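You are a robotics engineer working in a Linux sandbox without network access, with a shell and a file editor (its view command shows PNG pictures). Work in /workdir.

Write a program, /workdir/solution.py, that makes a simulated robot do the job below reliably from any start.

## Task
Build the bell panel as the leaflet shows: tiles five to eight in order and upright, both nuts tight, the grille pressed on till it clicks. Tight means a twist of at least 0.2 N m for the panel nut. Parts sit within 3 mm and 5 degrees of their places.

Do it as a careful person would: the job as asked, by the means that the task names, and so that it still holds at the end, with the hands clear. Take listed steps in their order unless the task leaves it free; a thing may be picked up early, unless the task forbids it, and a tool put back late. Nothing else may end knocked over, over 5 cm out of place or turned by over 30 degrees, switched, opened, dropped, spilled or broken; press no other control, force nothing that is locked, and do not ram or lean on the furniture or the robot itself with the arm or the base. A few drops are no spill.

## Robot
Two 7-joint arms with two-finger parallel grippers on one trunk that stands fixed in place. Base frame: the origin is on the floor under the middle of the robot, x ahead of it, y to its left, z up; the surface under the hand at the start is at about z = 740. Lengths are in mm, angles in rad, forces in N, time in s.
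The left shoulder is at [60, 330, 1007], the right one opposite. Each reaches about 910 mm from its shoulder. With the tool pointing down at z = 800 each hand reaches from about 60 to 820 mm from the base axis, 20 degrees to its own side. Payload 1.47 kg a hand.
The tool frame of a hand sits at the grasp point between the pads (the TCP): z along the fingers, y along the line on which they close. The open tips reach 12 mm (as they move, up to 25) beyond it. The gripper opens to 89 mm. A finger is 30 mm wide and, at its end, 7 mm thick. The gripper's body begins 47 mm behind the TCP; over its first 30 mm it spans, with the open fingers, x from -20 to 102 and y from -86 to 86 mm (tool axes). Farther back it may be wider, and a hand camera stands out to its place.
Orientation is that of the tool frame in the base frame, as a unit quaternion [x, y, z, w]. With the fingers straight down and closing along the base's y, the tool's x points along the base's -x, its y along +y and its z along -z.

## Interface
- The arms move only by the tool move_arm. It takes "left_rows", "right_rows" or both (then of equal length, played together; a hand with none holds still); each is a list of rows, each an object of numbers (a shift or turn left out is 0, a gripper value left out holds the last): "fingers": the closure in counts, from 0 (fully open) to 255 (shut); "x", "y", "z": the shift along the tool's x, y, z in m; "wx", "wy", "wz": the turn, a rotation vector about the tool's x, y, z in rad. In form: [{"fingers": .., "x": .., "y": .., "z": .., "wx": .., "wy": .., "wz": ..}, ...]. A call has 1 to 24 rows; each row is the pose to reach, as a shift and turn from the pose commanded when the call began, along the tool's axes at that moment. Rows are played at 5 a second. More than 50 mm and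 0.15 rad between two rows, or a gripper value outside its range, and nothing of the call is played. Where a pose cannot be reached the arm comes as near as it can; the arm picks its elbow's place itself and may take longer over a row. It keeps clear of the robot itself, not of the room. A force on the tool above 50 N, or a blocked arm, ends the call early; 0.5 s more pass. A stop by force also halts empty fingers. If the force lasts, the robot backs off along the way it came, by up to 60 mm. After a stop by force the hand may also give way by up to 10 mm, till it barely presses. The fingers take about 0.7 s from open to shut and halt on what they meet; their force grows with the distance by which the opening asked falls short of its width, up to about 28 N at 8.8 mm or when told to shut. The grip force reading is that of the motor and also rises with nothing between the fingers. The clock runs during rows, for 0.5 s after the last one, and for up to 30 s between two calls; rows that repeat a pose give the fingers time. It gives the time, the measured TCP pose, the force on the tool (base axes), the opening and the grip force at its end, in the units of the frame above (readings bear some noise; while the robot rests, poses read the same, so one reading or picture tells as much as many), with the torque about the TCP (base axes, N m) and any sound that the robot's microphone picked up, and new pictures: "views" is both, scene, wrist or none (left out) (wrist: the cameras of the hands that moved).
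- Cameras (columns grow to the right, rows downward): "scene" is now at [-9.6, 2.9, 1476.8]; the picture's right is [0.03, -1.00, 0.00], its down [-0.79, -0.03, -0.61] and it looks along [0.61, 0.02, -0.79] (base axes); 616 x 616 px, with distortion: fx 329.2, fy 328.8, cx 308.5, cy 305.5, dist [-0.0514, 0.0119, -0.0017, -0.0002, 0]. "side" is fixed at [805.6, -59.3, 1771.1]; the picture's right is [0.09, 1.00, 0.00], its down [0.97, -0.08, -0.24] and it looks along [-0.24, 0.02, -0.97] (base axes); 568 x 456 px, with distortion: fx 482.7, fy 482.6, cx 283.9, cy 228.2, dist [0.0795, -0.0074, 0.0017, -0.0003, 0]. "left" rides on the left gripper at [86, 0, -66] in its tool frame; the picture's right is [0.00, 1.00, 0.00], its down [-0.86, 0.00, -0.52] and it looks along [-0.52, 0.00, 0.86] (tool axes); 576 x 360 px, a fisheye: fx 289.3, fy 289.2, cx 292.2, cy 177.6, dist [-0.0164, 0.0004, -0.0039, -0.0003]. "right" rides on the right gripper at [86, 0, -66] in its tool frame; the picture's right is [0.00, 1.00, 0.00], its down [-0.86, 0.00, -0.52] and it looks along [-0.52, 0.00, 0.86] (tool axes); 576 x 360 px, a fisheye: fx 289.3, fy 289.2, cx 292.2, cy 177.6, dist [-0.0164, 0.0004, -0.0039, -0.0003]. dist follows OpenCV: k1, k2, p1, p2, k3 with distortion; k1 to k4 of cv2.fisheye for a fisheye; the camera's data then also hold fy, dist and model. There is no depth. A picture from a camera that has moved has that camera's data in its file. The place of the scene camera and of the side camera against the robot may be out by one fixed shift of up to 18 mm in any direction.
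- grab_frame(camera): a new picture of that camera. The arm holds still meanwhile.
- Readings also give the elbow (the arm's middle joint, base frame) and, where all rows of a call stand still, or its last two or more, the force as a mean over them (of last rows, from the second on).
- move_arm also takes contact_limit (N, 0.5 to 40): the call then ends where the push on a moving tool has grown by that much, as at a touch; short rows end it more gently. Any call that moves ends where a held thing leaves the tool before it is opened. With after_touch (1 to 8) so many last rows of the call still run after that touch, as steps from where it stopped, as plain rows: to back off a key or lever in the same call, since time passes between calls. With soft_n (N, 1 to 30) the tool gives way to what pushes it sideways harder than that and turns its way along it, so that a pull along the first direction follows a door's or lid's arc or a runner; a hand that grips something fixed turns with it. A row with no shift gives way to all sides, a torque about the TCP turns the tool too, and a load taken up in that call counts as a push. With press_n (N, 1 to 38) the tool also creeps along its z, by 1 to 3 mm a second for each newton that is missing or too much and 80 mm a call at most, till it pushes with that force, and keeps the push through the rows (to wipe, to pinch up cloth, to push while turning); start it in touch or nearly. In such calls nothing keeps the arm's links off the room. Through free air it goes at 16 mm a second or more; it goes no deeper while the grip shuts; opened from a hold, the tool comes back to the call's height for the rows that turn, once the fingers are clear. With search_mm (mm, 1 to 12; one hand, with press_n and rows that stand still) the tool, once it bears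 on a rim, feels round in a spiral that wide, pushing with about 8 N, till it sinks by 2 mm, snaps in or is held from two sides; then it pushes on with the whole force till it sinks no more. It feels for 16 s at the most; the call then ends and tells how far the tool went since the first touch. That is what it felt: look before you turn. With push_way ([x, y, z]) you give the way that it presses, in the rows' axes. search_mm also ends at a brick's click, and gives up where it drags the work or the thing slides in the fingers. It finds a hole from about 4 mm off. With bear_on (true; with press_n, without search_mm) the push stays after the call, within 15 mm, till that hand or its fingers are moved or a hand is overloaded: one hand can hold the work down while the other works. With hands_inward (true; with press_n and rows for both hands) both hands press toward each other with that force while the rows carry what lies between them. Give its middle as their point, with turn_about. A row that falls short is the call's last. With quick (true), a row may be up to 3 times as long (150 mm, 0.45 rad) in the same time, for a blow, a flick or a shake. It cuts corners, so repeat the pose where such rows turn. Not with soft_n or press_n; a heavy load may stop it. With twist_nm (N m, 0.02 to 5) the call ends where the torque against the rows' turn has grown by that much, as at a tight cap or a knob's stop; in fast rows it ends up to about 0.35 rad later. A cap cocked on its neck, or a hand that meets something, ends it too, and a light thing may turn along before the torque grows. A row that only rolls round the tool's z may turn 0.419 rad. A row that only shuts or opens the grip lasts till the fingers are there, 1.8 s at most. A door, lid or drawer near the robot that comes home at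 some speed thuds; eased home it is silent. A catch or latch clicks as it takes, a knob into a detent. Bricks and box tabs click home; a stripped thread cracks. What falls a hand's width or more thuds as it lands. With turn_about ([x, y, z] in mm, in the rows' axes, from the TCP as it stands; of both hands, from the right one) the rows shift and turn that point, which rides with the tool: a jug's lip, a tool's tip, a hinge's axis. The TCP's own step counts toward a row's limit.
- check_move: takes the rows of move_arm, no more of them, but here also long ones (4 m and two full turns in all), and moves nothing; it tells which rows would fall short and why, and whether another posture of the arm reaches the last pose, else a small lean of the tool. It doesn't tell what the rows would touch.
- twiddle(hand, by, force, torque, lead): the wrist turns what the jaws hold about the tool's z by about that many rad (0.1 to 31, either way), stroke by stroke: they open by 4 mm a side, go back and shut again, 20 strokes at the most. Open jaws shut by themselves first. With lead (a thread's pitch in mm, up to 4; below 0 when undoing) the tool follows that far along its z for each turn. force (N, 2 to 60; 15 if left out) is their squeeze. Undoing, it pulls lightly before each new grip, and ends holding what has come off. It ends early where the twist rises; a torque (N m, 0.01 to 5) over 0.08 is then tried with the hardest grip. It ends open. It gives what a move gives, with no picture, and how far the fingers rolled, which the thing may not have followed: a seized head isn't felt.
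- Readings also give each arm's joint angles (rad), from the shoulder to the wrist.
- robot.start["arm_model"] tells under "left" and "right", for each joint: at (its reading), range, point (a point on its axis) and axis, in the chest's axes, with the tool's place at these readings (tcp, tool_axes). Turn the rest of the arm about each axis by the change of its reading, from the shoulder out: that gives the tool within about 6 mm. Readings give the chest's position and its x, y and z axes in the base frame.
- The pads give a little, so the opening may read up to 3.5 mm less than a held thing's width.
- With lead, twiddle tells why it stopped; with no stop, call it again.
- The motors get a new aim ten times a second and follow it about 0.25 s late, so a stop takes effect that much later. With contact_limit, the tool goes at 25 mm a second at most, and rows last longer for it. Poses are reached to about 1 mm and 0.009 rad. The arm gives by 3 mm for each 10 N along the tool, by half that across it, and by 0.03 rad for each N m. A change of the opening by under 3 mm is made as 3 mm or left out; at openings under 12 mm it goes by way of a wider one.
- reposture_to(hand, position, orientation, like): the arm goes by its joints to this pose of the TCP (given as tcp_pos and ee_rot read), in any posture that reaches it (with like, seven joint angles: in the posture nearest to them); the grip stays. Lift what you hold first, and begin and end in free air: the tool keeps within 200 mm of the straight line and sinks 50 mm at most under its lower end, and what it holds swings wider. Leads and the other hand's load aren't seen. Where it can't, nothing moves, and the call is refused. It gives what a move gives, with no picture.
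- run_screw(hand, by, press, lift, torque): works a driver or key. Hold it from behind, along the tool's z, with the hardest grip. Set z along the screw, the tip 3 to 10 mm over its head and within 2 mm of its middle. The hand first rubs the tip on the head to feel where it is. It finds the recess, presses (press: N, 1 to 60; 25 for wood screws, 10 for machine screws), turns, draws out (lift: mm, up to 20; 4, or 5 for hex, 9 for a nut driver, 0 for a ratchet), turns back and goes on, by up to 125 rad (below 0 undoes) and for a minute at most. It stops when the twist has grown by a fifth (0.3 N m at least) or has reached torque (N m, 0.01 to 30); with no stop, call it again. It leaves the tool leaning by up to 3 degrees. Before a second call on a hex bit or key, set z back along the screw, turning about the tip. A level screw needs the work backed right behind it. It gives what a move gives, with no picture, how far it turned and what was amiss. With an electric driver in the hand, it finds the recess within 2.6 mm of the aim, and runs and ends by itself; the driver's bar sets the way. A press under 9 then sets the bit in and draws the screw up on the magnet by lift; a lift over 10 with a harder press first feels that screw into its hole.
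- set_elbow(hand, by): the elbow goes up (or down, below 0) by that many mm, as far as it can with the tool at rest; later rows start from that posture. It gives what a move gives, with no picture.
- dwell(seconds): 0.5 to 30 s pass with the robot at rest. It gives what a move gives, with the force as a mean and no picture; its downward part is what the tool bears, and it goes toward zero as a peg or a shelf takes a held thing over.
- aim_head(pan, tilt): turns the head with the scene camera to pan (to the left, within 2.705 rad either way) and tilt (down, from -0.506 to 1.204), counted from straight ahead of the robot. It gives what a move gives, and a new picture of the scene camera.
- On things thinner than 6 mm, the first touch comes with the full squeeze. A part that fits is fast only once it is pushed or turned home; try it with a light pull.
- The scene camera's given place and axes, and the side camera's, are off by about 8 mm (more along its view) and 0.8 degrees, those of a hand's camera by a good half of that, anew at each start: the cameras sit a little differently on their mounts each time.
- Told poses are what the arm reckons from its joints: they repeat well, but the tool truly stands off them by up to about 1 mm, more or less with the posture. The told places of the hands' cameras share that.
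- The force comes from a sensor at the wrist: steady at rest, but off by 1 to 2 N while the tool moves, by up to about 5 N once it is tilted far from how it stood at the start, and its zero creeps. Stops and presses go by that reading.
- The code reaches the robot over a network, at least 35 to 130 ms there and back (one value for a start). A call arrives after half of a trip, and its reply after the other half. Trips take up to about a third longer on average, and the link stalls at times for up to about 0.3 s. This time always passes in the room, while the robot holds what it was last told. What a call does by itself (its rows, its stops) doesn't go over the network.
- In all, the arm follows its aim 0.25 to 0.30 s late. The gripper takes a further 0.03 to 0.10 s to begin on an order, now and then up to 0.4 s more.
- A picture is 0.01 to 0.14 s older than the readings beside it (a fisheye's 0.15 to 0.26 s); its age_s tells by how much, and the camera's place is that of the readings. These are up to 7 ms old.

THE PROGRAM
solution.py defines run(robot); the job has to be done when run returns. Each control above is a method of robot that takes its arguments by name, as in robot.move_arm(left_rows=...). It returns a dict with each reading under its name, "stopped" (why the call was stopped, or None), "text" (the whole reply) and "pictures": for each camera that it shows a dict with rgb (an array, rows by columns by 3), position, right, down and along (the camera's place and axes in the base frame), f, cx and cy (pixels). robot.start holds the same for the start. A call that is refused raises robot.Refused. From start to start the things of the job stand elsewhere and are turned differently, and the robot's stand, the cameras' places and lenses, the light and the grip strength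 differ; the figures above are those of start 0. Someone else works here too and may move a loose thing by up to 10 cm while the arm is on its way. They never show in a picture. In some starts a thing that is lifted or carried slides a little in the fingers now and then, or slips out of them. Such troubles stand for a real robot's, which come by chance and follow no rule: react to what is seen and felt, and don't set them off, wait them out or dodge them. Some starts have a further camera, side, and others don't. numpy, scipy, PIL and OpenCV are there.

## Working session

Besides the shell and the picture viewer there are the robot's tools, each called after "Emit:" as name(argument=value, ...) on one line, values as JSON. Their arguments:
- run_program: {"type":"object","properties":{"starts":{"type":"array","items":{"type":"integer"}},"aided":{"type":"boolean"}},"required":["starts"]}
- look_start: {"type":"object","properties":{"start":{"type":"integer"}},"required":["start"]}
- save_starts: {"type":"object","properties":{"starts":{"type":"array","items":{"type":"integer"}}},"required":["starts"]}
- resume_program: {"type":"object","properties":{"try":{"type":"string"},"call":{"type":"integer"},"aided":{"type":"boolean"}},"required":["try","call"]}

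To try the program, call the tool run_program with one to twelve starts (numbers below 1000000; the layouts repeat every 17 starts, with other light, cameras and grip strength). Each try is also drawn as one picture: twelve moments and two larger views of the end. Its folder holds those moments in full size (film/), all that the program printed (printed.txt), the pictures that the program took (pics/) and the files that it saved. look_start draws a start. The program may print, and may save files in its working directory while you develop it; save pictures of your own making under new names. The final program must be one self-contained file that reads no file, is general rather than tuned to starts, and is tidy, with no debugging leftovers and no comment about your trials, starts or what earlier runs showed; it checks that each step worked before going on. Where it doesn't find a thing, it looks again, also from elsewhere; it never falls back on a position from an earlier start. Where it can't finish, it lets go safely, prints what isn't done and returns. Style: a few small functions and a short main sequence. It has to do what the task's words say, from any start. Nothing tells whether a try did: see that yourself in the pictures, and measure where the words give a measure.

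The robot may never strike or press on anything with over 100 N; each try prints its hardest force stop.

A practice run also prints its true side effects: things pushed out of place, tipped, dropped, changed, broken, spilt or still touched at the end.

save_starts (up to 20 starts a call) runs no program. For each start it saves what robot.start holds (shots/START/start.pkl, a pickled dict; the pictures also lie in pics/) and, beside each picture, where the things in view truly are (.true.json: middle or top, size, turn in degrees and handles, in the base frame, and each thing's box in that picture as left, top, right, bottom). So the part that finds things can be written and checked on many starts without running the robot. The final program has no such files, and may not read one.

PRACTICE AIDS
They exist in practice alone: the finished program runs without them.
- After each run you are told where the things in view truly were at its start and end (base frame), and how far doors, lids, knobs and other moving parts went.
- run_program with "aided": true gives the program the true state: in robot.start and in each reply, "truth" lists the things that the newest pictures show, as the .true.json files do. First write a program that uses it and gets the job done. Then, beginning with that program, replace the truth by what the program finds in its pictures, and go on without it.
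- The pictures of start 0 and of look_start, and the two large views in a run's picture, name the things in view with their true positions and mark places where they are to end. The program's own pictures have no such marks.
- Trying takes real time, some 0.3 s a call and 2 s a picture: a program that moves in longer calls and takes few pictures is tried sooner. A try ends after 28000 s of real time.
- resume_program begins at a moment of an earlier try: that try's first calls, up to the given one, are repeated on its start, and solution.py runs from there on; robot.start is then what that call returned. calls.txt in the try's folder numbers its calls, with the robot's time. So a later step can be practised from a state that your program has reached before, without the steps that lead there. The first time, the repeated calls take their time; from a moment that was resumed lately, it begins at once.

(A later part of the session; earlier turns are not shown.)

```bash
cd /workdir && wc dev/bell.py && sed -n 1,420p dev/bell.py
```

```text
 1179  7848 63370 dev/bell.py
"""Builds the bell panel: speaker, lamp, tiles, buttons, face plate, nuts and grille, in the leaflet's order.

Each part is found by fitting its edges to pictures of the wrist cameras. A part that has fallen over, or
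that the right arm for its place cannot reach, is first stood up on a free spot of the board.
Lengths are in mm; poses are 4 x 4 matrices in the base frame.
"""
import functools

import cv2
import numpy as np
from numpy.linalg import inv, norm
from scipy.spatial.transform import Rotation

X, Y, Z = np.eye(3)
TABLE, BOARD, BATTENS, CASE = 740.0, 752.0, 760.0, 776.0
ABOVE_ALL = 810.0


# ---------------------------------------------------------------- poses

def pose(place=(0, 0, 0), turn=(0, 0, 0)):
    """A 4 x 4 pose from a place and a rotation vector or matrix."""
    result = np.eye(4)
    turn = np.asarray(turn, float)
    result[:3, :3] = turn if turn.ndim == 2 else cv2.Rodrigues(turn)[0]
    result[:3, 3] = place
    return result


def turned(axis, degrees):
    return pose(turn=np.radians(degrees) * np.asarray(axis, float))


def raised(frame, by):
    return pose((0, 0, by)) @ frame


def apply(frame, points):
    return points @ frame[:3, :3].T + frame[:3, 3]


def rotvec(frame):
    return Rotation.from_matrix(frame[:3, :3]).as_rotvec()


def unit(v):
    return v / (norm(v, axis=-1, keepdims=True) + 1e-9)


def tilt(frame):
    return np.degrees(np.arccos(np.clip(frame[2, 2], -1, 1)))


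def heading(frame):
    return np.degrees(np.arctan2(frame[1, 0], frame[0, 0]))


def ramp(value, low, high):
    return np.clip((value - low) / (high - low), 0, 1)


def grid(*axes):
    return np.stack(np.meshgrid(*axes, indexing="ij"), -1).reshape(-1, len(axes))


# ---------------------------------------------------------------- shapes

def ring(z, a, b=None, at=(0, 0)):
    """The corners of a circle of radius a, or of a rectangle of half sides a and b."""
    if b is None:
        angle = np.linspace(0, 2 * np.pi, 12 if a < 5 else 24 if a < 15 else 48, endpoint=False)
        return np.c_[at[0] + a * np.cos(angle), at[1] + a * np.sin(angle), 0 * angle + z]
    return np.array([[at[0] + i * a, at[1] + j * b, z] for i, j in ((1, 1), (-1, 1), (-1, -1), (1, -1))], float)


class Shape:
    """Convex pieces (paint, rings from the bottom up) and rings drawn on faces that look up or down."""

    def __init__(self, *pieces, marks=(), step=2.0):
        self.step, self.solids, edges, skin = step, [], [], []
        self.pieces = [np.vstack(rings) for _, rings in pieces]
        self.corners = np.vstack(self.pieces)
        self.round = len(pieces[0][1][0]) > 4
        for paint, rings in pieces:
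            r = np.array(rings)
            ahead = np.roll(r, -1, 1)
            sides = unit(np.cross(ahead[:-1] - r[:-1], r[1:] - r[:-1]))
            faces = np.concatenate([0 * r[:1] - Z, sides, 0 * r[:1] + Z])
            normals = faces.reshape(-1, 3)
            planes = np.c_[normals, (normals * np.concatenate([r[:1], r]).reshape(-1, 3)).sum(1)]
            self.solids.append(np.unique(planes.round(3), axis=0))
            edges += zip(*(v.reshape(-1, 3) for v in (r, ahead, faces[:-1], faces[1:])))
            edges += zip(*(v.reshape(-1, 3) for v in (r[:-1], r[1:], sides, np.roll(sides, 1, 1))))
            hubs = 0 * r + r.mean(1, keepdims=True)
            loops = np.concatenate([hubs[:1], r, hubs[-1:]])
            for low, high, face in zip(loops[:-1], loops[1:], faces):
                for a, b, c, d, normal in zip(low, np.roll(low, -1, 0), high, np.roll(high, -1, 0), face):
                    for u in self.cuts((a + b) / 2, (c + d) / 2, 2):
                        left, right = a + u * (c - a), b + u * (d - b)
                        spots = self.cuts(left, right, 2)
                        area = norm(right - left) * norm(c + d - a - b) / 2
                        share = area / len(spots) / len(self.cuts((a + b) / 2, (c + d) / 2, 2))
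                        skin += [(*(left + v * (right - left)), *normal, share, PAINTS.index(paint)) for v in spots]
        for mark, way in marks:
            edges += [(a, b, way * Z, 0 * Z) for a, b in zip(mark, np.roll(mark, -1, 0))]
        self.skin = np.array(skin)
        self.edges = np.array([(a + u * (b - a), (b - a) / len(self.cuts(a, b)), n, m)
                               for a, b, n, m in edges for u in self.cuts(a, b)])

    def cuts(self, a, b, coarse=1):
        count = max(1, round(norm(b - a) / self.step / coarse))
        return (np.arange(count) + 0.5) / count

    def depth(self, points, way, inset=0.0):
        """How far from each point, along its way, the shape ends; 0 where the way misses it."""
        result = np.zeros(len(points))
        for planes in self.solids:
            rate = way @ planes[:, :3].T + 1e-9
            length = (planes[:, 3] - inset - points @ planes[:, :3].T) / rate
            leave = np.where(rate > 0, length, np.inf).min(1)
            result = np.maximum(result, np.where(leave > np.where(rate < 0, length, -np.inf).max(1), leave, 0))
        return result

    def hides(self, points, eye):
        return self.depth(points, unit(eye - points), 0.3) > 0

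    def seen_edges(self, eye):
        """Points and steps of the outline and of the sharp creases that eye sees."""
        point, stride, n, m = self.edges.transpose(1, 0, 2)
        way = unit(eye - point)
        a, b = (way * n).sum(1), (way * m).sum(1)
        keep = (a * b < 0) | (((n * m).sum(1) < 0.3) & (np.maximum(a, b) > 0.1))
        keep[keep] = ~self.hides(point[keep], eye)
        return point[keep], stride[keep]

    def seen_skin(self, eye):
        """Points, seen areas and paints of the faces that eye sees."""
        facing = (unit(eye - self.skin[:, :3]) * self.skin[:, 3:6]).sum(1)
        keep = facing > 0.3
        keep[keep] = ~self.hides(self.skin[keep, :3], eye)
        return self.skin[keep, :3], self.skin[keep, 6] * facing[keep], self.skin[keep, 7].astype(int)


PAINTS = ["yellow", "green", "blue", "red", "orange", "dark", "white", "metal", "brass", "brown"]


def paint_maps(rgb):
    """How much each pixel looks like each paint; rgb is scaled so that the table is white."""
    hue, colour, value = cv2.split(cv2.cvtColor(rgb, cv2.COLOR_RGB2HSV))

    def tone(middle, width):
        return 1 - ramp(np.abs((hue - middle + 180) % 360 - 180), width, width + 6)

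    plain = 1 - ramp(colour, 0.13, 0.24)
    cool = np.maximum(plain, tone(215, 60) * (1 - ramp(colour, 0.25, 0.35)))
    maps = [tone(49, 6) * ramp(colour, 0.35, 0.55), tone(132, 22) * ramp(colour, 0.2, 0.3),
            tone(213, 12) * ramp(colour, 0.28, 0.4), tone(3, 9) * ramp(colour, 0.28, 0.42),
            tone(28, 7) * ramp(colour, 0.52, 0.7),
            np.maximum(cool * (1 - ramp(value, 0.45, 0.62)), 1 - ramp(value, 0.2, 0.3)),
            plain * ramp(value, 0.4, 0.6), 0.3 + 0.5 * cool,
            np.maximum(tone(44, 10) * ramp(colour, 0.3, 0.5), ramp(value, 1.1, 1.3)),
            tone(25, 12) * ramp(colour, 0.12, 0.2) * (1 - ramp(colour, 0.42, 0.5))]
    return np.array(maps, np.float32)


def block(paint, a, b, bevel):
    return Shape((paint, [ring(-11.5, a - 1.2, b - 1.2), ring(-10, a, b), ring(9.5, a, b),
                          ring(11.5, a - bevel, b - bevel)]))


PARTS = {"lamp": 1, "5": 1, "6": 1, "7": 1, "8": 1, "grille": 1, "speaker": 1, "button": 4, "nut": 2}
TILE_X = (-90, -52, 52, 90)
SHAPES = {
    "speaker": Shape(("dark", [ring(-11, 18.8), ring(-9.5, 20), ring(11, 20)]), marks=[(ring(11, 16.6), 1)]),
    "lamp": block("orange", 16, 6, 1.5),
    "5": block("yellow", 13, 10, 1.5), "6": block("green", 13, 10, 1.5),
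    "7": block("blue", 13, 10, 1.5), "8": block("red", 13, 10, 1.5),
    "button": Shape(("dark", [ring(-13, 8.8), ring(-11.5, 10), ring(-1.5, 10)]),
                    ("white", [ring(-1.5, 8), ring(10, 8), ring(13, 6.2)])),
    "nut": Shape(("metal", [ring(-1.5, 13), ring(6.5, 13)]), ("metal", [ring(-6.5, 6.5), ring(-1.5, 6.5)]),
                 marks=[(ring(6.5, 3), 1), (ring(-6.5, 3), -1)] * 2),
    "grille": Shape(("dark", [ring(-6, 28), ring(4.2, 28), ring(6, 25)]), marks=[(ring(-6, 25), -1)]),
    "plate": Shape(("brass", [ring(-4, 137, 50), ring(0, 137, 50)]),
                   ("brass", [ring(0, 24.5, at=(0, -6)), ring(12, 24.5, at=(0, -6))]), step=5,
                   marks=[(ring(12, 21, at=(0, -6)), 1), (ring(0, 17.2, 7.2, (0, 36)), 1)]
                   + [(ring(0, 14.2, 11.2, (x, 20)), 1) for x in TILE_X] + [(ring(0, 9, at=(x, -22)), 1) for x in TILE_X]),
    "case": Shape(("metal", [ring(-24, 137, 50), ring(0, 137, 50)]), step=5,
                  marks=[(ring(0, 20.6, at=(0, -6)), 1), (ring(0, 16.6, 6.6, (0, 36)), 1)]
                  + [(ring(0, 13.6, 10.6, (x, 20)), 1) for x in TILE_X] + [(ring(0, 10.6, at=(x, -22)), 1) for x in TILE_X]),
    "board": Shape(("brown", [ring(-12, 160, 350), ring(0, 160, 350)]), step=20),
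}


# ---------------------------------------------------------------- pictures

def tip_reach(opening):
    """How far the finger tips reach beyond the TCP."""
    return np.interp(opening, [0, 26, 37, 51, 68, 89], [25, 25.2, 24.4, 22.9, 19.4, 12.1])


class Camera:
    """What is learnt about a wrist camera: how it truly sits, and what it makes of white."""

    def __init__(self):
        self.mount, self.white = np.eye(4), np.full(3, 180, np.float32)


class View:
    """A wrist picture and the place from which it was taken."""

    def __init__(self, picture, camera, tool, opening):
        self.picture, self.camera, self.tool, self.maps = picture, camera, tool, {}
        self.told = pose(picture["position"], np.array([picture[k] for k in ("right", "down", "along")]).T)
        self.rgb = cv2.GaussianBlur(picture["rgb"].astype(np.float32), (0, 0), 0.7)
        self.log = np.log(self.rgb + 20)
        self.open = np.zeros(self.rgb.shape[:2], np.uint8)
        self.open[2:-2, 2:-2] = 1
        half, tip = opening / 2, tip_reach(opening)
        for side in (-1, 1):
            for corners in (grid((-17, 17), (half - 1, half + 12), (tip - 40, tip + 1)),
                            np.r_[grid((-22, 22), (half, half + 24), (tip - 36,)), grid((-22, 22), (10, 86), (-47,))]):
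                outline = self.project(apply(tool, corners * (1, side, 1))).astype(np.int32)
                cv2.fillConvexPoly(self.open, cv2.convexHull(outline), 0)
        rows, columns = np.indices(self.open.shape)
        self.open[np.hypot(columns - picture["cx"], rows - picture["cy"]) > 1.03 * picture["f"]] = 0

    @property
    def pose(self):
        return self.told @ self.camera.mount

    def project(self, points, frame=None):
        """The pixels of points in the base frame."""
        frame, p = self.pose if frame is None else frame, self.picture
        local = ((points - frame[:3, 3]) @ frame[:3, :3]).astype(np.float32)
        radius = np.hypot(local[..., 0], local[..., 1]) + 1e-6
        angle = np.arctan2(radius, local[..., 2])
        angle *= np.polyval(np.float32([*p["dist"][::-1], 1]), np.minimum(angle * angle, 2))
        return local[..., :2] * (angle / radius)[..., None] * np.float32([p["f"], p["fy"]]) + np.float32([p["cx"], p["cy"]])

    def index(self, pixels):
        height, width = self.open.shape
        return (pixels[..., 1] + 0.5).astype(int).clip(0, height - 1), (pixels[..., 0] + 0.5).astype(int).clip(0, width - 1)

    def sample(self, image, pixels):
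        return cv2.remap(image, pixels.astype(np.float32), None, cv2.INTER_CUBIC, borderMode=cv2.BORDER_REPLICATE)

    def paints(self):
        if "paint" not in self.maps:
            self.maps["paint"] = np.where(self.open, paint_maps(self.rgb / self.camera.white) - 0.5, 0)
        return self.maps["paint"]

    def edge_maps(self, slack):
        """For eight directions, whether such an edge passes within slack pixels of each pixel."""
        if slack not in self.maps:
            gx, gy = (cv2.Sobel(self.log, -1, *d, scale=1 / 8) for d in ((1, 0), (0, 1)))
            xx, xy, yy = (gx * gx).sum(2), (gx * gy).sum(2), (gy * gy).sum(2)
            size = np.sqrt(xx + yy)
            ridge = cv2.morphologyEx(size, cv2.MORPH_TOPHAT, np.ones((7, 7)))
            strength = ramp(ridge, 0.008, 0.04) * (size > 0.8 * cv2.dilate(size, np.ones((3, 3))))
            disc = cv2.getStructuringElement(cv2.MORPH_ELLIPSE, (2 * slack + 1,) * 2)
            maps = []
            for c, s in zip(np.cos(np.arange(8) * np.pi / 8), np.sin(np.arange(8) * np.pi / 8)):
                share = (s * s * xx - 2 * c * s * xy + c * c * yy) / (xx + yy + 1e-9)
                near = cv2.dilate((strength * share ** 4).astype(np.float32), disc)
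                maps.append(np.where(self.open, cv2.GaussianBlur(near, (0, 0), 0.7 * slack) - 0.35, 0))
            self.maps[slack] = np.array(maps)
        return self.maps[slack]

    def edges_of(self, shape, frame, covers=()):
        """The edge points of a shape that this view shows, their pixels and their steps in pixels."""
        eye = self.pose[:3, 3]
        points, strides = shape.seen_edges(apply(inv(frame), eye))
        for cover, where in covers:
            inward = inv(where)
            keep = ~cover.hides(apply(inward @ frame, points), apply(inward, eye))
            points, strides = points[keep], strides[keep]
        pixels = self.project(apply(frame, points))
        return points, pixels, self.project(apply(frame, points + strides)) - pixels

    def nearest_edges(self, pixels, strides, reach):
        """For each pixel, the normal, the way along it to the likeliest edge, and that edge's strength."""
        along = unit(strides)
        normal = along[:, ::-1] * (-1, 1)
        way = np.arange(-reach - 3, reach + 3.1, 0.5)
        line = pixels[:, None] + way[:, None] * normal[:, None]
        profile = sum(self.sample(self.log, line + k * along[:, None]) for k in (-1.5, 0, 1.5)) / 3
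        slope = norm(profile[:, 2:] - profile[:, :-2], axis=2)
        a, b, c = slope[:, 4:-6], slope[:, 5:-5], slope[:, 6:-4]
        ridge = (b - np.minimum(slope[:, :-10], slope[:, 10:])) * (b >= a) * (b >= c)
        way = way[6:-6] + 0.25 * np.clip((a - c) / np.minimum(a - 2 * b + c, -1e-6), -1, 1)
        best = np.arange(len(pixels)), (ramp(ridge, 0.006, 0.08) ** 0.7 * np.exp(-(way / reach) ** 2)).argmax(1)
        return normal, way[best], ramp(ridge[best], 0.008, 0.035) * self.open[self.index(pixels)]


# ---------------------------------------------------------------- fitting shapes to pictures

FREE = (8, 8, 8, 0.3, 0.3, 0.3)
FLAT = (8, 8, 1e-3, 1e-5, 1e-5, 0.3)
LEVEL = (2, 2, 1, 1e-5, 1e-5, 0.02)
IN_GRIP = (1, 0.1, 1, 0.003, 0.05, 0.003)
MOUNT = (3, 3, 6, 0.01, 0.01, 0.01)


def paint_score(view, shape, frame, shifts):
    """The share of the shape's seen skin that has its paint, less one half, for each shift."""
    points, areas, paints = shape.seen_skin(apply(inv(frame), view.pose[:3, 3]))
    pick = slice(None, None, max(1, len(points) // 30))
    pixels = view.project(apply(frame, points[pick]) + shifts[:, None])
    return view.paints()[(paints[pick], *view.index(pixels))] @ areas[pick] / (areas[pick].sum() + 1e-6)


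def scan(views, shape, frames, radius, covers=()):
    """Shifts each pose about within a radius; gives each one's best place, the likeliest first."""
    scale = np.mean([v.picture["f"] / norm(v.pose[:3, 3] - frames[0][:3, 3]) for v in views])
    slack = 3 if radius > 40 else 2 if scale > 1.3 else 1
    steps = np.linspace(-radius, radius, 1 + 2 * int(np.ceil(radius * scale / (slack + 2))))
    shifts, found = grid(steps, steps, [0]), []
    for frame in frames:
        score = np.zeros(len(shifts))
        for view in views:
            points, _, strides = view.edges_of(shape, frame, covers)
            pick = slice(None, None, max(1, len(points) // 40))
            lengths = norm(strides[pick], axis=1)
            bins = np.round(np.arctan2(strides[pick, 1], strides[pick, 0]) * 8 / np.pi).astype(int) % 8
            pixels = view.project(apply(frame, points[pick]) + shifts[:, None])
            score += view.edge_maps(slack)[(bins, *view.index(pixels))] @ lengths / (lengths.sum() + 1e-6)
            score += 0.5 * paint_score(view, shape, frame, shifts)
        found.append((score.max(), pose(shifts[score.argmax()]) @ frame))
    return [frame for _, frame in sorted(found, key=lambda f: -f[0])]


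def refine(views, shape, frame, give=FREE, covers=(), axes=np.eye(3), reach=4, calibrate=False):
    """Moves a pose till the shape's edges lie on those seen; give says how freely, along and about the axes.

    With calibrate, the mount of the views' camera is corrected as well."""
    spread = np.array(give + (MOUNT if calibrate else ()))
    probes = np.diag(([0.2] * 3 + [0.002] * 3) * (len(spread) // 6))
    total = np.zeros(len(spread))

    def moved(change):
        return pose(frame[:3, 3] + axes @ change[:3], pose(turn=axes @ change[3:6])[:3, :3] @ frame[:3, :3])

    def mount(view, change):
        return view.camera.mount @ pose(change[6:9], change[9:]) if calibrate else view.camera.mount

    for within in [r for r in (8, 6, 4, 3, 2, 1.5, 1.5) if r <= reach]:
        rows, gaps, weights = [np.zeros((0, len(spread)))], [[]], [[]]
        for view in views:
            points, pixels, strides = view.edges_of(shape, frame, covers)
            if len(points):
                normal, gap, strength = view.nearest_edges(pixels, strides, within)
                shifts = [view.project(apply(moved(d), points), view.told @ mount(view, d)) - pixels for d in probes]
                rows.append((np.array(shifts) * normal).sum(2).T / probes.diagonal() * spread)
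                gaps.append(gap)
                weights.append(strength * np.minimum(norm(strides, axis=1) / 4, 1))
        rows, gaps, weights = np.vstack(rows), np.concatenate(gaps), np.concatenate(weights)
        step = np.zeros(len(spread))
        for scale in within / np.array([1, 2, 3, 3]):
            weighted = rows.T * (weights / (1 + ((gaps - rows @ step) / scale) ** 2))
            step = np.linalg.solve(weighted @ rows + np.eye(len(spread)), weighted @ gaps - total)
        total += step
        frame, views[0].camera.mount = moved(step * spread), mount(views[0], step * spread)
    return frame


class Fit:
    """A pose of a thing, with the shares of its edges and of its paint that the views bear out."""

    def __init__(self, views, kind, frame, covers=()):
        self.kind, self.pose, self.place = kind, frame, frame[:3, 3]
        met, length, paint, count = 0, 1e-6, 0, 1e-6
        for view in views:
            points, pixels, strides = view.edges_of(SHAPES[kind], frame, covers)
            shown = view.open[view.index(pixels)]
            if shown.sum() > 5:
                _, gap, strength = view.nearest_edges(pixels, strides, 2)
                lengths = norm(strides, axis=1) * shown
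                met += lengths @ (strength * np.exp(-(gap / 1.1) ** 2))
                length += lengths.sum()
                paint += paint_score(view, SHAPES[kind], frame, np.zeros((1, 3)))[0]
                count += shown.mean()
        self.edges, self.paint = met / length * (count > 0.2), np.clip(0.5 + paint / count, 0, 1)
        self.quality = self.edges * ramp(self.paint, 0.2, 0.65)
        self.merit = (self.edges - 0.3) * length ** 0.7 * self.paint


def attitudes(kind):
    """The ways in which a part can rest, each at several headings."""
    if kind == "plate":
        return [turned(Z, way) for way in range(0, 360, 5)]
    if not SHAPES[kind].round:
        return [turned(Z, way) @ lean for lean in (turned(X, 0), turned(X, 90), turned(Y, 90)) for way in range(0, 180, 15)]
    leans = {"button": (97,), "nut": (33, 90), "speaker": (15, 30, 90), "grille": (12, 24, 90)}[kind]
    return [turned(X, 0), turned(X, 180)] + [turned(Z, way) @ turned(X, lean) for lean in leans
                                             for way in range(0, 360, 20 if lean > 45 else 30)]


def resting(kind, attitude, spot, level):
    """The pose in which a part in this attitude rests on a level at a spot."""
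    return pose((*spot[:2], level - apply(attitude, SHAPES[kind].corners)[:, 2].min())) @ attitude


def locate(views, kind, spot, levels, radius, covers):
    """The best fit of a part that rests on one of the levels, within a radius of a spot."""
    shape = SHAPES[kind]
    frames = [resting(kind, attitude, spot, level) for attitude in attitudes(kind) for level in levels]
    fits = [Fit(views, kind, refine(views, shape, frame, FREE, covers), covers)
            for frame in scan(views, shape, frames, radius, covers)[:6]]
    best = max(fits, key=lambda fit: fit.merit)
    for level in levels:
        frame = resting(kind, turned(Z, heading(best.pose)), best.place, level)
        if tilt(best.pose) < (1.5 if kind == "plate" else 10) and abs(frame[2, 3] - best.place[2]) < 3:
            flat = Fit(views, kind, refine(views, shape, frame, FLAT, covers), covers)
            return flat if flat.edges > best.edges - 0.12 else best
    return best


def digit_match(views, kind, frame):
    """How well the top of a tile at this pose shows its digit, upright over the underline."""
    drawn = np.full((200, 180), 255, np.uint8)
```

```bash
cd /workdir && sed -n 420,820p dev/bell.py
```

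```text
    drawn = np.full((200, 180), 255, np.uint8)
    cv2.putText(drawn, kind, (40, 134), cv2.FONT_HERSHEY_SIMPLEX, 5, 0, 18)
    cv2.rectangle(drawn, (35, 158), (145, 172), 0, -1)
    drawn = cv2.GaussianBlur(cv2.resize(drawn, (45, 50), interpolation=cv2.INTER_AREA), (0, 0), 1.2)[5:-4, 5:-5]
    face = apply(frame, grid(np.arange(9, -9.7, -0.4), np.arange(-8, 8.1, 0.4), [11.5])[:, (1, 0, 2)]).reshape(47, 41, 3)
    total, weights = np.zeros((47, 41), np.float32), 0.15
    for view in views:
        pixels = view.project(face)
        weight = max(0, unit(view.pose[:3, 3] - face[23, 20]) @ frame[:3, 2] - 0.1) * view.open[view.index(pixels)].min()
        patch = view.sample(view.rgb, pixels).max(2)
        total += np.float32(weight) * patch / (np.percentile(patch, 75) + 1)
        weights += weight
    contrast = ramp(total[10:-10, 10:-10].std() / weights, 0, 0.06)
    return cv2.matchTemplate(total, drawn.astype(np.float32), cv2.TM_CCOEFF_NORMED).max() * contrast


def striking_spots(views, points, masks):
    """For each kind of part, those of a grid of points that stand out in its paints, the strongest first."""
    total, weights = 0, 1e-3
    for view, mask in zip(views, masks):
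        index = view.index(view.project(points))
        flat = (view.log[index] * 45).astype(np.uint8)
        odd = norm(flat - cv2.medianBlur(flat, 45).astype(np.float32), axis=2) / 45
        odd = cv2.morphologyEx(ramp(odd, 0.1, 0.6) * mask, cv2.MORPH_OPEN, np.ones((4, 4)))
        weight = view.open[index] * (0.1 + 0.9 * mask) * (300 / norm(points - view.pose[:3, 3], axis=2)) ** 4
        total = total + weight * odd * (view.paints()[(slice(None), *index)] + 0.5)
        weights = weights + weight
    spots = {}
    for kind in PARTS:
        own = np.unique(SHAPES[kind].skin[:, 7]).astype(int)
        score = cv2.GaussianBlur((total[own].sum(0) / weights).astype(np.float32), (0, 0), SHAPES[kind].corners.max() / 4)
        peaks = (score == cv2.dilate(score, np.ones((15, 15)))) & (score > 0.03)
        spots[kind] = points[peaks][np.argsort(-score[peaks])]
    return spots


# ---------------------------------------------------------------- arms

OPEN = 89.0


class Stuck(Exception):
    """The job cannot go on."""


@functools.lru_cache(None)
def hand_points(opening):
    """Points on the outside of a hand, in its tool frame; those of its body stand a little proud."""
    half, tip = opening / 2, tip_reach(opening)
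    across, body = np.linspace(-15, 15, 7), np.linspace(-1, 1, 15)
    finger = np.vstack([grid(across, (half, half + 4, half + 7.5), (tip,)), grid(across, (half, half + 12), (tip - 9, tip - 22)),
                        grid(across * 1.4, (half, half + 14, half + 28), (tip - 36, tip - 50))])
    wide = 70 + opening / 5
    box = np.vstack([grid(np.linspace(-23, 25, 5), wide * body, (-44, -77)), grid(np.linspace(25, 105, 8), 40 * body, (-44, -77, -100))])
    return np.vstack([finger, finger * (1, -1, 1), box] + [ring(z, 49) for z in (-77, -100, -125, -150)])


def hovering(tool, opening, load=np.zeros((0, 3))):
    """The pose straight above this one in which the hand and its load are clear of all on the board."""
    return raised(tool, max(0, ABOVE_ALL - apply(tool, np.vstack([hand_points(round(opening)), load]))[:, 2].min()))


class Arm:
    """One arm: its readings, its kinematics and its plain moves."""

    def __init__(self, robot, side):
        self.robot, self.side, self.sign = robot, side, 1 if side == "left" else -1
        self.model = {key: np.array(value) for key, value in robot.start["arm_model"][side].items()}
        self.chest = np.array(robot.start["chest position"])
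        self.shoulder = self.chest + self.model["point"][0]
        self.camera, self.heard, self.load = Camera(), "", np.zeros((0, 3))
        self.note(robot.start)

    def note(self, reply, aim=None):
        """Takes in a reply; aim is the commanded pose, which rows count from, if the arm got there."""
        side = self.side
        self.tool = pose(reply[side + "_tcp_pos"], Rotation.from_quat(reply[side + "_ee_rot"]).as_matrix())
        self.joints, self.opening = np.array(reply[side + "_joint angles"]), reply[side + "_opening"]
        self.stopped = reply.get("stopped")
        self.heard += str(reply.get("heard") or "")
        self.arrived = aim is not None and not self.stopped and norm(aim[:3, 3] - self.tool[:3, 3]) < 2.5
        self.aim = aim if self.arrived else self.tool
        return reply

    def chain(self, joints):
        """The tool's pose, and a point and the axis of each joint, at these joint angles."""
        frame, points, axes = pose(self.chest), [], []
        for axis, point, angle in zip(self.model["axis"], self.model["point"], joints - self.model["at"]):
            points.append(apply(frame, point))
            axes.append(frame[:3, :3] @ axis)
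            turn = cv2.Rodrigues(axis * angle)[0]
            frame = frame @ pose(point - turn @ point, turn)
        return frame @ pose(self.model["tcp"], self.model["tool_axes"].T), np.array(points), np.array(axes)

    def posture(self, tool):
        """Joint angles for a tool pose, with the elbow straight up and clear of limits; None if there are none."""
        wrist = apply(tool, -247 * Z) - self.shoulder
        if not 230 < norm(wrist) < 740 or wrist[0] < 90:
            return None
        bearing = np.arctan2(wrist[1], wrist[0])
        roll = np.arctan2(tool[1, 1], tool[0, 1]) + np.pi / 2 - bearing
        joints = np.array([-self.sign * bearing, 0.1, 0, 2, 0, 0.9, self.sign * ((roll + np.pi) % (2 * np.pi) - np.pi)])
        for _ in range(30):
            now, points, axes = self.chain(joints)
            error = np.r_[(tool - now)[:3, 3] / 200, rotvec(tool @ inv(now))]
            if norm(error) < 2e-3:
                joints[6] = (joints[6] + np.pi) % (2 * np.pi) - np.pi
                low, high = self.model["range"].T
                easy = joints[3] > 0.55 and abs(joints[4]) < 2.3 and abs(joints[5]) > 0.25
                return joints if easy and np.all((low + 0.15 < joints) & (joints < high - 0.15)) else None
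            rates = np.c_[np.cross(axes, now[:3, 3] - points) / 200, axes].T * (1, 1, 0, 1, 1, 1, 1)
            step = rates.T @ np.linalg.solve(rates @ rates.T + 1e-3 * np.eye(6), error)
            joints += step * min(1, 0.5 / np.abs(step).max())
        return None

    def balls(self, joints):
        """Middles and radii of balls that cover the arm from its elbow to its hand."""
        tool, points, _ = self.chain(joints)
        middles = np.vstack([np.linspace(points[3], points[4], 6), apply(tool, np.outer((-270, -210, -150, -70), Z))])
        return middles, np.array([65, 65, 60, 60, 60, 80, 55, 52, 52, 100])

    def play(self, rows, aim=None, **options):
        return self.note(self.robot.move_arm(**{self.side + "_rows": rows}, **options), aim)

    def move(self, goal, pace=40, **options):
        """Moves in a straight line, at pace mm a row; tells whether it got there."""
        for _ in range(3):
            change = inv(self.aim) @ goal
            way = np.r_[change[:3, 3] / 1000, rotvec(change)]
            count = int(np.clip(np.ceil(max(norm(way[:3]) * 1000 / pace, norm(way[3:]) / 0.1)), 1, 23))
            shares = [*np.arange(1, count + 1) / count, 1]
            self.play([dict(zip(("x", "y", "z", "wx", "wy", "wz"), (way * s).tolist())) for s in shares], goal, **options)
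            if self.arrived or self.stopped:
                break
        return self.arrived

    def feel(self, goal, limit=4):
        """Moves slowly toward a pose till something is touched; gives the height left to go."""
        self.move(goal, pace=4, contact_limit=limit)
        return self.tool[2, 3] - goal[2, 3]

    def swing(self, goal, joints):
        """Goes to a pose by the joints; tells whether it got there."""
        try:
            self.note(self.robot.reposture_to(hand=self.side, position=goal[:3, 3].tolist(), like=joints.tolist(),
                                              orientation=Rotation.from_matrix(goal[:3, :3]).as_quat().tolist()), goal)
        except self.robot.Refused:
            return False
        return not self.stopped and (self.arrived or self.move(goal))

    def grip(self, opening):
        counts = np.interp(opening, [0, 8.1, 18.9, 36.8, 54.1, 72, 88.8], [255, 230, 200, 150, 100, 50, 0])
        self.play([{"fingers": int(round(counts))}] * 4, self.aim)

    def look(self):
        reply = self.play([{"z": 0.0}], self.aim, views="wrist")
        return View(reply["pictures"][self.side], self.camera, self.tool, self.opening)


# ---------------------------------------------------------------- the bench

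CASE_ON_BOARD = pose((55, 0, CASE - BOARD)) @ turned(Z, -90)
PLATE_ON_BOARD = pose((-95, 0, BATTENS + 4 - BOARD)) @ turned(Z, -90)
TABLE_FRONT, LEFT_WALL, LETTER_BOXES, LEAFLET = -208, 560, -570, 205


class Bench:
    """Where things are. The table's edge, the walls and the leaflet are reckoned from the board."""

    def __init__(self, board, case):
        self.board, self.case = board, case
        self.loose, self.fitted = [], []
        self.plate = board @ PLATE_ON_BOARD

    def covers(self):
        """The big things that hide others."""
        return [(SHAPES["board"], self.board), (SHAPES["case"], self.case)] + [
            (SHAPES[step.kind], self.case @ step.seat) for step in self.fitted if step.kind == "plate"]

    def levels(self, spot):
        """The heights on which a thing near this spot may rest."""
        def outside(frame, a, b):
            return (np.abs(apply(inv(frame), spot)[:2]) - (a, b)).max()

        edge = outside(self.board, 160, 350)
        closed = any(step.kind == "plate" for step in self.fitted)
        near = {TABLE: edge > -30, BOARD: edge < 30, CASE + 4 * closed: outside(self.case, 137, 50) < 15,
                BATTENS + 4: not closed and outside(self.plate, 137, 50) < 15 or outside(self.case, 110, 40) < 0}
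        return [level for level, possible in near.items() if possible]

    def heights(self, without=None):
        """A map of heights with a cell for each mm, from 0 on in x and from -800 on in y."""
        things = [("board", self.board), ("case", self.case)] + [(s.kind, self.case @ s.seat) for s in self.fitted]
        things += [(part.kind, part.pose) for part in self.loose if part is not without]
        blocks = [apply(frame, piece) for kind, frame in things for piece in SHAPES[kind].pieces]
        blocks += [apply(self.case, ring(21, 4, at=(x, 0))) for x in (-122, 122)]
        blocks += [apply(self.board @ PLATE_ON_BOARD, ring(-4, 80, 50))]
        if not any(kind == "plate" for kind, _ in things) and (without is None or without.kind != "plate"):
            blocks += [apply(self.plate, piece) for piece in SHAPES["plate"].pieces]
        heights = np.full((1600, 1100), TABLE, np.float32)
        heights[:, :int(self.board[0, 3] + TABLE_FRONT - 15)] -= 60
        for block in sorted(blocks, key=lambda b: b[:, 2].max()):
            cv2.fillConvexPoly(heights, cv2.convexHull(np.int32(block[:, :2] + (0.5, 800.5))), float(block[:, 2].max()))
        return cv2.dilate(heights, np.ones((3, 3)))

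    def overreach(self, points, radii=0):
        """How far balls reach into the side walls, and into the room left for the leaflet."""
        x, y, z = apply(inv(self.board), points).T
        walls = np.maximum(y + radii - LEFT_WALL, np.minimum(LETTER_BOXES - y + radii, x + radii + 285))
        return walls.max(), (x + radii - LEAFLET - 0.45 * np.maximum(z + 12, 50)).max()


def headroom(heights, points):
    """How far each point lies above the map of heights."""
    return points[..., 2] - heights[(points[..., 1] + 800.5).astype(int).clip(0, 1599), (points[..., 0] + 0.5).astype(int).clip(0, 1099)]


# ---------------------------------------------------------------- the job's steps and ways to hold their parts

class Step:
    """A part and its seat in the case's frame. It meets its hole at entry mm above the seat; within slack it is in."""

    def __init__(self, kind, seat, entry=12, slack=5):
        self.kind, self.seat, self.entry, self.slack = kind, pose(seat), entry, slack

    def seats(self, case):
        """The poses that count as seated."""
        step = 15 if SHAPES[self.kind].round else 180 if self.kind == "lamp" else 360
        return [case @ self.seat @ turned(Z, way) for way in range(0, 360, step)]


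STEPS = ([Step("speaker", (0, -6, -1)), Step("lamp", (0, 36, -0.5))]
         + [Step(digit, (x, 20, -0.5)) for digit, x in zip("5678", TILE_X)]
         + [Step("button", (x, -22, 1)) for x in TILE_X]
         + [Step("plate", (0, 0, 4), entry=21, slack=3)]
         + [Step("nut", (x, 0, 10.5), entry=17, slack=9.5) for x in (-122, 122)]
         + [Step("grille", (0, -6, 14), entry=8, slack=4)])
GRIP_DEPTH = {"button": 10, "nut": 5.5, "grille": 7.5, "plate": 9.5}
ROOM_TO_PICK, ROOM_TO_LEAVE = 13, 7


def top_holds(kind):
    """Tool poses, in the part's frame, that hold it squarely by its top; each with the width held."""
    shape = SHAPES[kind]
    grip = np.array([0, -6 if kind == "plate" else 0, shape.corners[:, 2].max() - GRIP_DEPTH.get(kind, 7)])
    for way in range(0, 360, 15 if shape.round else 90):
        hold = turned(Z, way) @ turned(Y, 180)
        width = round(2 * shape.depth(grip[None] + Z, hold[None, :3, 1])[0])
        yield pose(grip + tip_reach(width) * Z) @ hold, width


def closing_lines(part):
    """The level directions, square to the part's axis, in which fingers can close on it."""
    if not SHAPES[part.kind].round:
        lines = [line for line in part.pose[:3, :2].T if abs(line[2]) < 0.5]
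    elif 5 < tilt(part.pose) < 175:
        lines = [unit(np.cross(Z, part.pose[:3, 2]))]
    else:
        lines = [(part.pose @ turned(Z, way))[:3, 0] for way in range(0, 180, 30)]
    return lines + [-line for line in lines]


def side_holds(part, heights):
    """Holds at any pitch that let a part be picked up and then set down standing, or failing that lying.

    Gives for each its cost, the tool's pose in the part's frame, the width held and the attitude to end in."""
    shape, inward = SHAPES[part.kind], inv(part.pose)[:3, :3]
    shifts = grid(np.arange(-12, 13, 2.0), [0], np.arange(-8, 13, 1.0))
    for line in closing_lines(part):
        across = inward @ line
        flank = grid(np.arange(-28, 29), np.arange(-13, 13) + 0.5) @ np.array([np.cross(Z, across), Z])
        half = shape.depth(flank, np.tile(across, (len(flank), 1)))
        flank, half = flank[half > 0.6 * half.max()], half[half > 0.6 * half.max()]
        lean = np.degrees(np.arctan2(np.cross(Z, part.pose[:3, 2]) @ line, part.pose[2, 2]))
        foot = shape.depth(np.array([[0, 0, shape.corners[:, 2].min() + 0.1]]), np.cross(Z, across)[None])[0]
        safe = 0.5 * np.degrees(np.arctan2(foot, -shape.corners[:, 2].min()))
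        ends = [(0, 0)] + [(rest, rest / 12) for rest in (6, 12, 18) if rest < safe and abs(lean) > 45]
        ends += [(90, 20), (102, 21)] if abs(lean) > 135 else [(90, 20)] if abs(lean) > 45 else []
        plumb = unit(line * line[2] - Z)
        for pitch in range(-35, 66, 5):
            turn = inward @ (pose(turn=np.array([np.cross(line, plumb), line, plumb]).T) @ turned(Y, pitch))[:3, :3]
            spots = flank @ turn - shifts[:, None]
            inside = np.minimum(15 - np.abs(spots[..., 0]), -spots[..., 2])
            widths = np.where(inside > -1.5, half, 0).max(1)
            touch = (inside > 0.5) & (half > widths[:, None] - 0.02)
            firm = np.sqrt(touch.sum(1)) * (1 if shape.round else 0.3) - 0.03 * norm(shifts, axis=1)
            for width in np.unique(np.round(2 * widths[firm > 1.7])):
                places = (shifts - tip_reach(width) * Z) @ turn.T
                hand = hand_points(round(width + ROOM_TO_PICK)) @ turn.T + places[:, None]
                free = (headroom(heights, apply(part.pose, hand)).min(1) > 1.5) & (np.round(2 * widths) == width)
                for end, cost in ends:
                    attitude = resting(part.kind, turned(across, np.sign(lean) * end), (0, 0), 0)
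                    score = np.minimum(firm, 3.2) * (free & ((hand @ attitude[2, :3]).min(1) + attitude[2, 3] > 1.5))
                    if score.max() > 1.7:
                        best = (score + 0.01 * firm).argmax()
                        slant = (pitch / 60) ** 2 + ((180 - tilt(attitude @ pose(turn=turn))) / 60) ** 2
                        yield cost + slant - score[best], pose(places[best], turn), width, attitude


# ---------------------------------------------------------------- moving about

class Worker:
    """Both arms at the bench; one works while the other waits at its side."""

    def __init__(self, robot):
        self.robot, self.arms = robot, [Arm(robot, "left"), Arm(robot, "right")]
        self.bench, self.last_view = None, None

    def rest_pose(self, arm):
        middle = self.bench.board[1, 3]
        return pose((310, np.clip(arm.shoulder[1], middle - 390, middle + 390), 1020)) @ turned(Z, 50 * arm.sign) @ turned(Y, 180)

    def trouble(self, arm, joints, points, heights, margin):
        """Infinite where the arm, with its hand at these points, would touch something; else a cost of coming near."""
        if joints is None or headroom(heights, points).min() < margin:
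            return np.inf
        middles, radii = arm.balls(joints)
        walls, leaflet = np.maximum(self.bench.overreach(middles[:-1], radii[:-1]), self.bench.overreach(points))
        others, sizes = self.waiting[arm.side]
        apart = (norm(middles[:, None] - others, axis=2) - radii[:, None] - sizes).min()
        if walls > 0 or leaflet > 45 or apart < 10 or (middles[:-2, 2] - radii[:-2]).min() < ABOVE_ALL - 10:
            return np.inf
        return max(0, leaflet) / 10 + max(0, abs(joints[6]) - 2.4) + max(0, 1.1 - joints[3])

    def pose_cost(self, arm, tool, opening, heights):
        """The cost of coming straight down to a pose with this opening; infinite where that can't be done."""
        points = apply(tool, hand_points(round(opening)))
        if headroom(heights, points).min() < 1:
            return np.inf
        joints, above = arm.posture(tool), arm.posture(raised(hovering(tool, opening), 15))
        if joints is None or above is None or np.abs(above - joints).max() > 0.6:
            return np.inf
        tight = headroom(heights, apply(tool, hand_points(round(opening) + 10))).min() < 1
        return self.trouble(arm, joints, points, heights, 1) + tight

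    def travel(self, arm, goal):
        """Goes through free air to a pose, higher up where the direct way isn't clear; tells whether it got there."""
        heights, points = self.bench.heights(), np.vstack([hand_points(round(arm.opening)), arm.load])
        for height in (0, 870, 920, 980):
            start, end = (raised(f, max(0, height - f[2, 3])) for f in (arm.aim, goal))
            first, last = arm.posture(start) if height > arm.aim[2, 3] else arm.joints, arm.posture(end)
            if first is None or last is None:
                continue
            path = np.linspace(first, last, 16)[2:]
            if all(self.trouble(arm, q, apply(arm.chain(q)[0], points), heights, 6) < np.inf for q in path):
                if (height <= arm.aim[2, 3] or arm.move(start)) and arm.swing(end, last):
                    return height <= goal[2, 3] or arm.move(goal)
                if arm.stopped:
                    return False
        return False

    def rest(self, arm):
        goal = self.rest_pose(arm)
        if norm((goal - arm.tool)[:3, 3]) > 10 and not self.travel(arm, goal):
            arm.move(raised(arm.aim, 40))
            arm.swing(goal, arm.posture(goal))

    def take_turn(self, arm):
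        self.rest(self.arms[arm is self.arms[0]])

    def nearest_arms(self, spot):
        return sorted(self.arms, key=lambda arm: norm((spot - arm.shoulder)[:2]))

    # ------------------------------------------------------------ looking

    def look_round(self, spot, height, arm=None):
        """Four pictures of a spot, from all sides, with the hand at this height above it or as near as it gets."""
        arm = arm or self.nearest_arms(spot)[0]
        self.take_turn(arm)
        arm.grip(OPEN)
        x, y = self.bench.board[:2, 3]
        way = np.array([min(max(spot[0], 270), x + 150), np.clip(spot[1], y - 440, y + 430)]) - arm.shoulder[:2]
        place = arm.shoulder[:2] + unit(way) * np.clip(norm(way), 250, 680 - 0.2 * max(0, height - 830))
        bearing = np.degrees(np.arctan2(way[1], way[0])) + 180
        views = []
        for roll in (135, 45, -45, -135)[::1 if arm.joints[6] * arm.sign > 0 else -1]:
            if self.travel(arm, pose((*place, height)) @ turned(Z, bearing + roll) @ turned(Y, 180)):
                views.append(arm.look())
        return views

    def find_bench(self):
        """Finds the board and the case, at first in the pictures of the start."""
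        views = [View(self.robot.start["pictures"][a.side], a.camera, a.tool, a.opening) for a in self.arms]
        for way in (None, 45, -45, 90):
            for arm in self.arms if way else []:
                goal = pose((380, 220 * arm.sign, 1120)) @ turned(Z, way * arm.sign) @ turned(Y, 180)
                if arm.swing(goal, arm.posture(goal)):
                    views.append(arm.look())
            for view in views[-2:]:
                pixels = view.rgb[view.open > 0]
                view.camera.white = np.median(pixels[pixels[:, 1] > np.percentile(pixels[:, 1], 65)], axis=0)
            guesses = [pose((x, y, BOARD)) @ turned(Z, a) for x, y, a in grid(range(400, 701, 100), range(-200, 301, 100), range(-12, 13, 4))]
            board = refine(views, SHAPES["board"], scan(views, SHAPES["board"], guesses, 52)[0], FLAT, reach=8)
            guesses = [board @ CASE_ON_BOARD @ turned(Z, a) for a in range(-6, 7, 2)]
            case = refine(views, SHAPES["case"], scan(views, SHAPES["case"], guesses, 35)[0], FLAT)
            if max(Fit([v], "case", refine([v], SHAPES["case"], case, LEVEL)).edges for v in views) > 0.5:
                self.bench = Bench(board, case)
                self.waiting = {a.side: b.balls(b.posture(self.rest_pose(b))) for a, b in (self.arms, self.arms[::-1])}
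                return
        raise Stuck("the case was not found")
```

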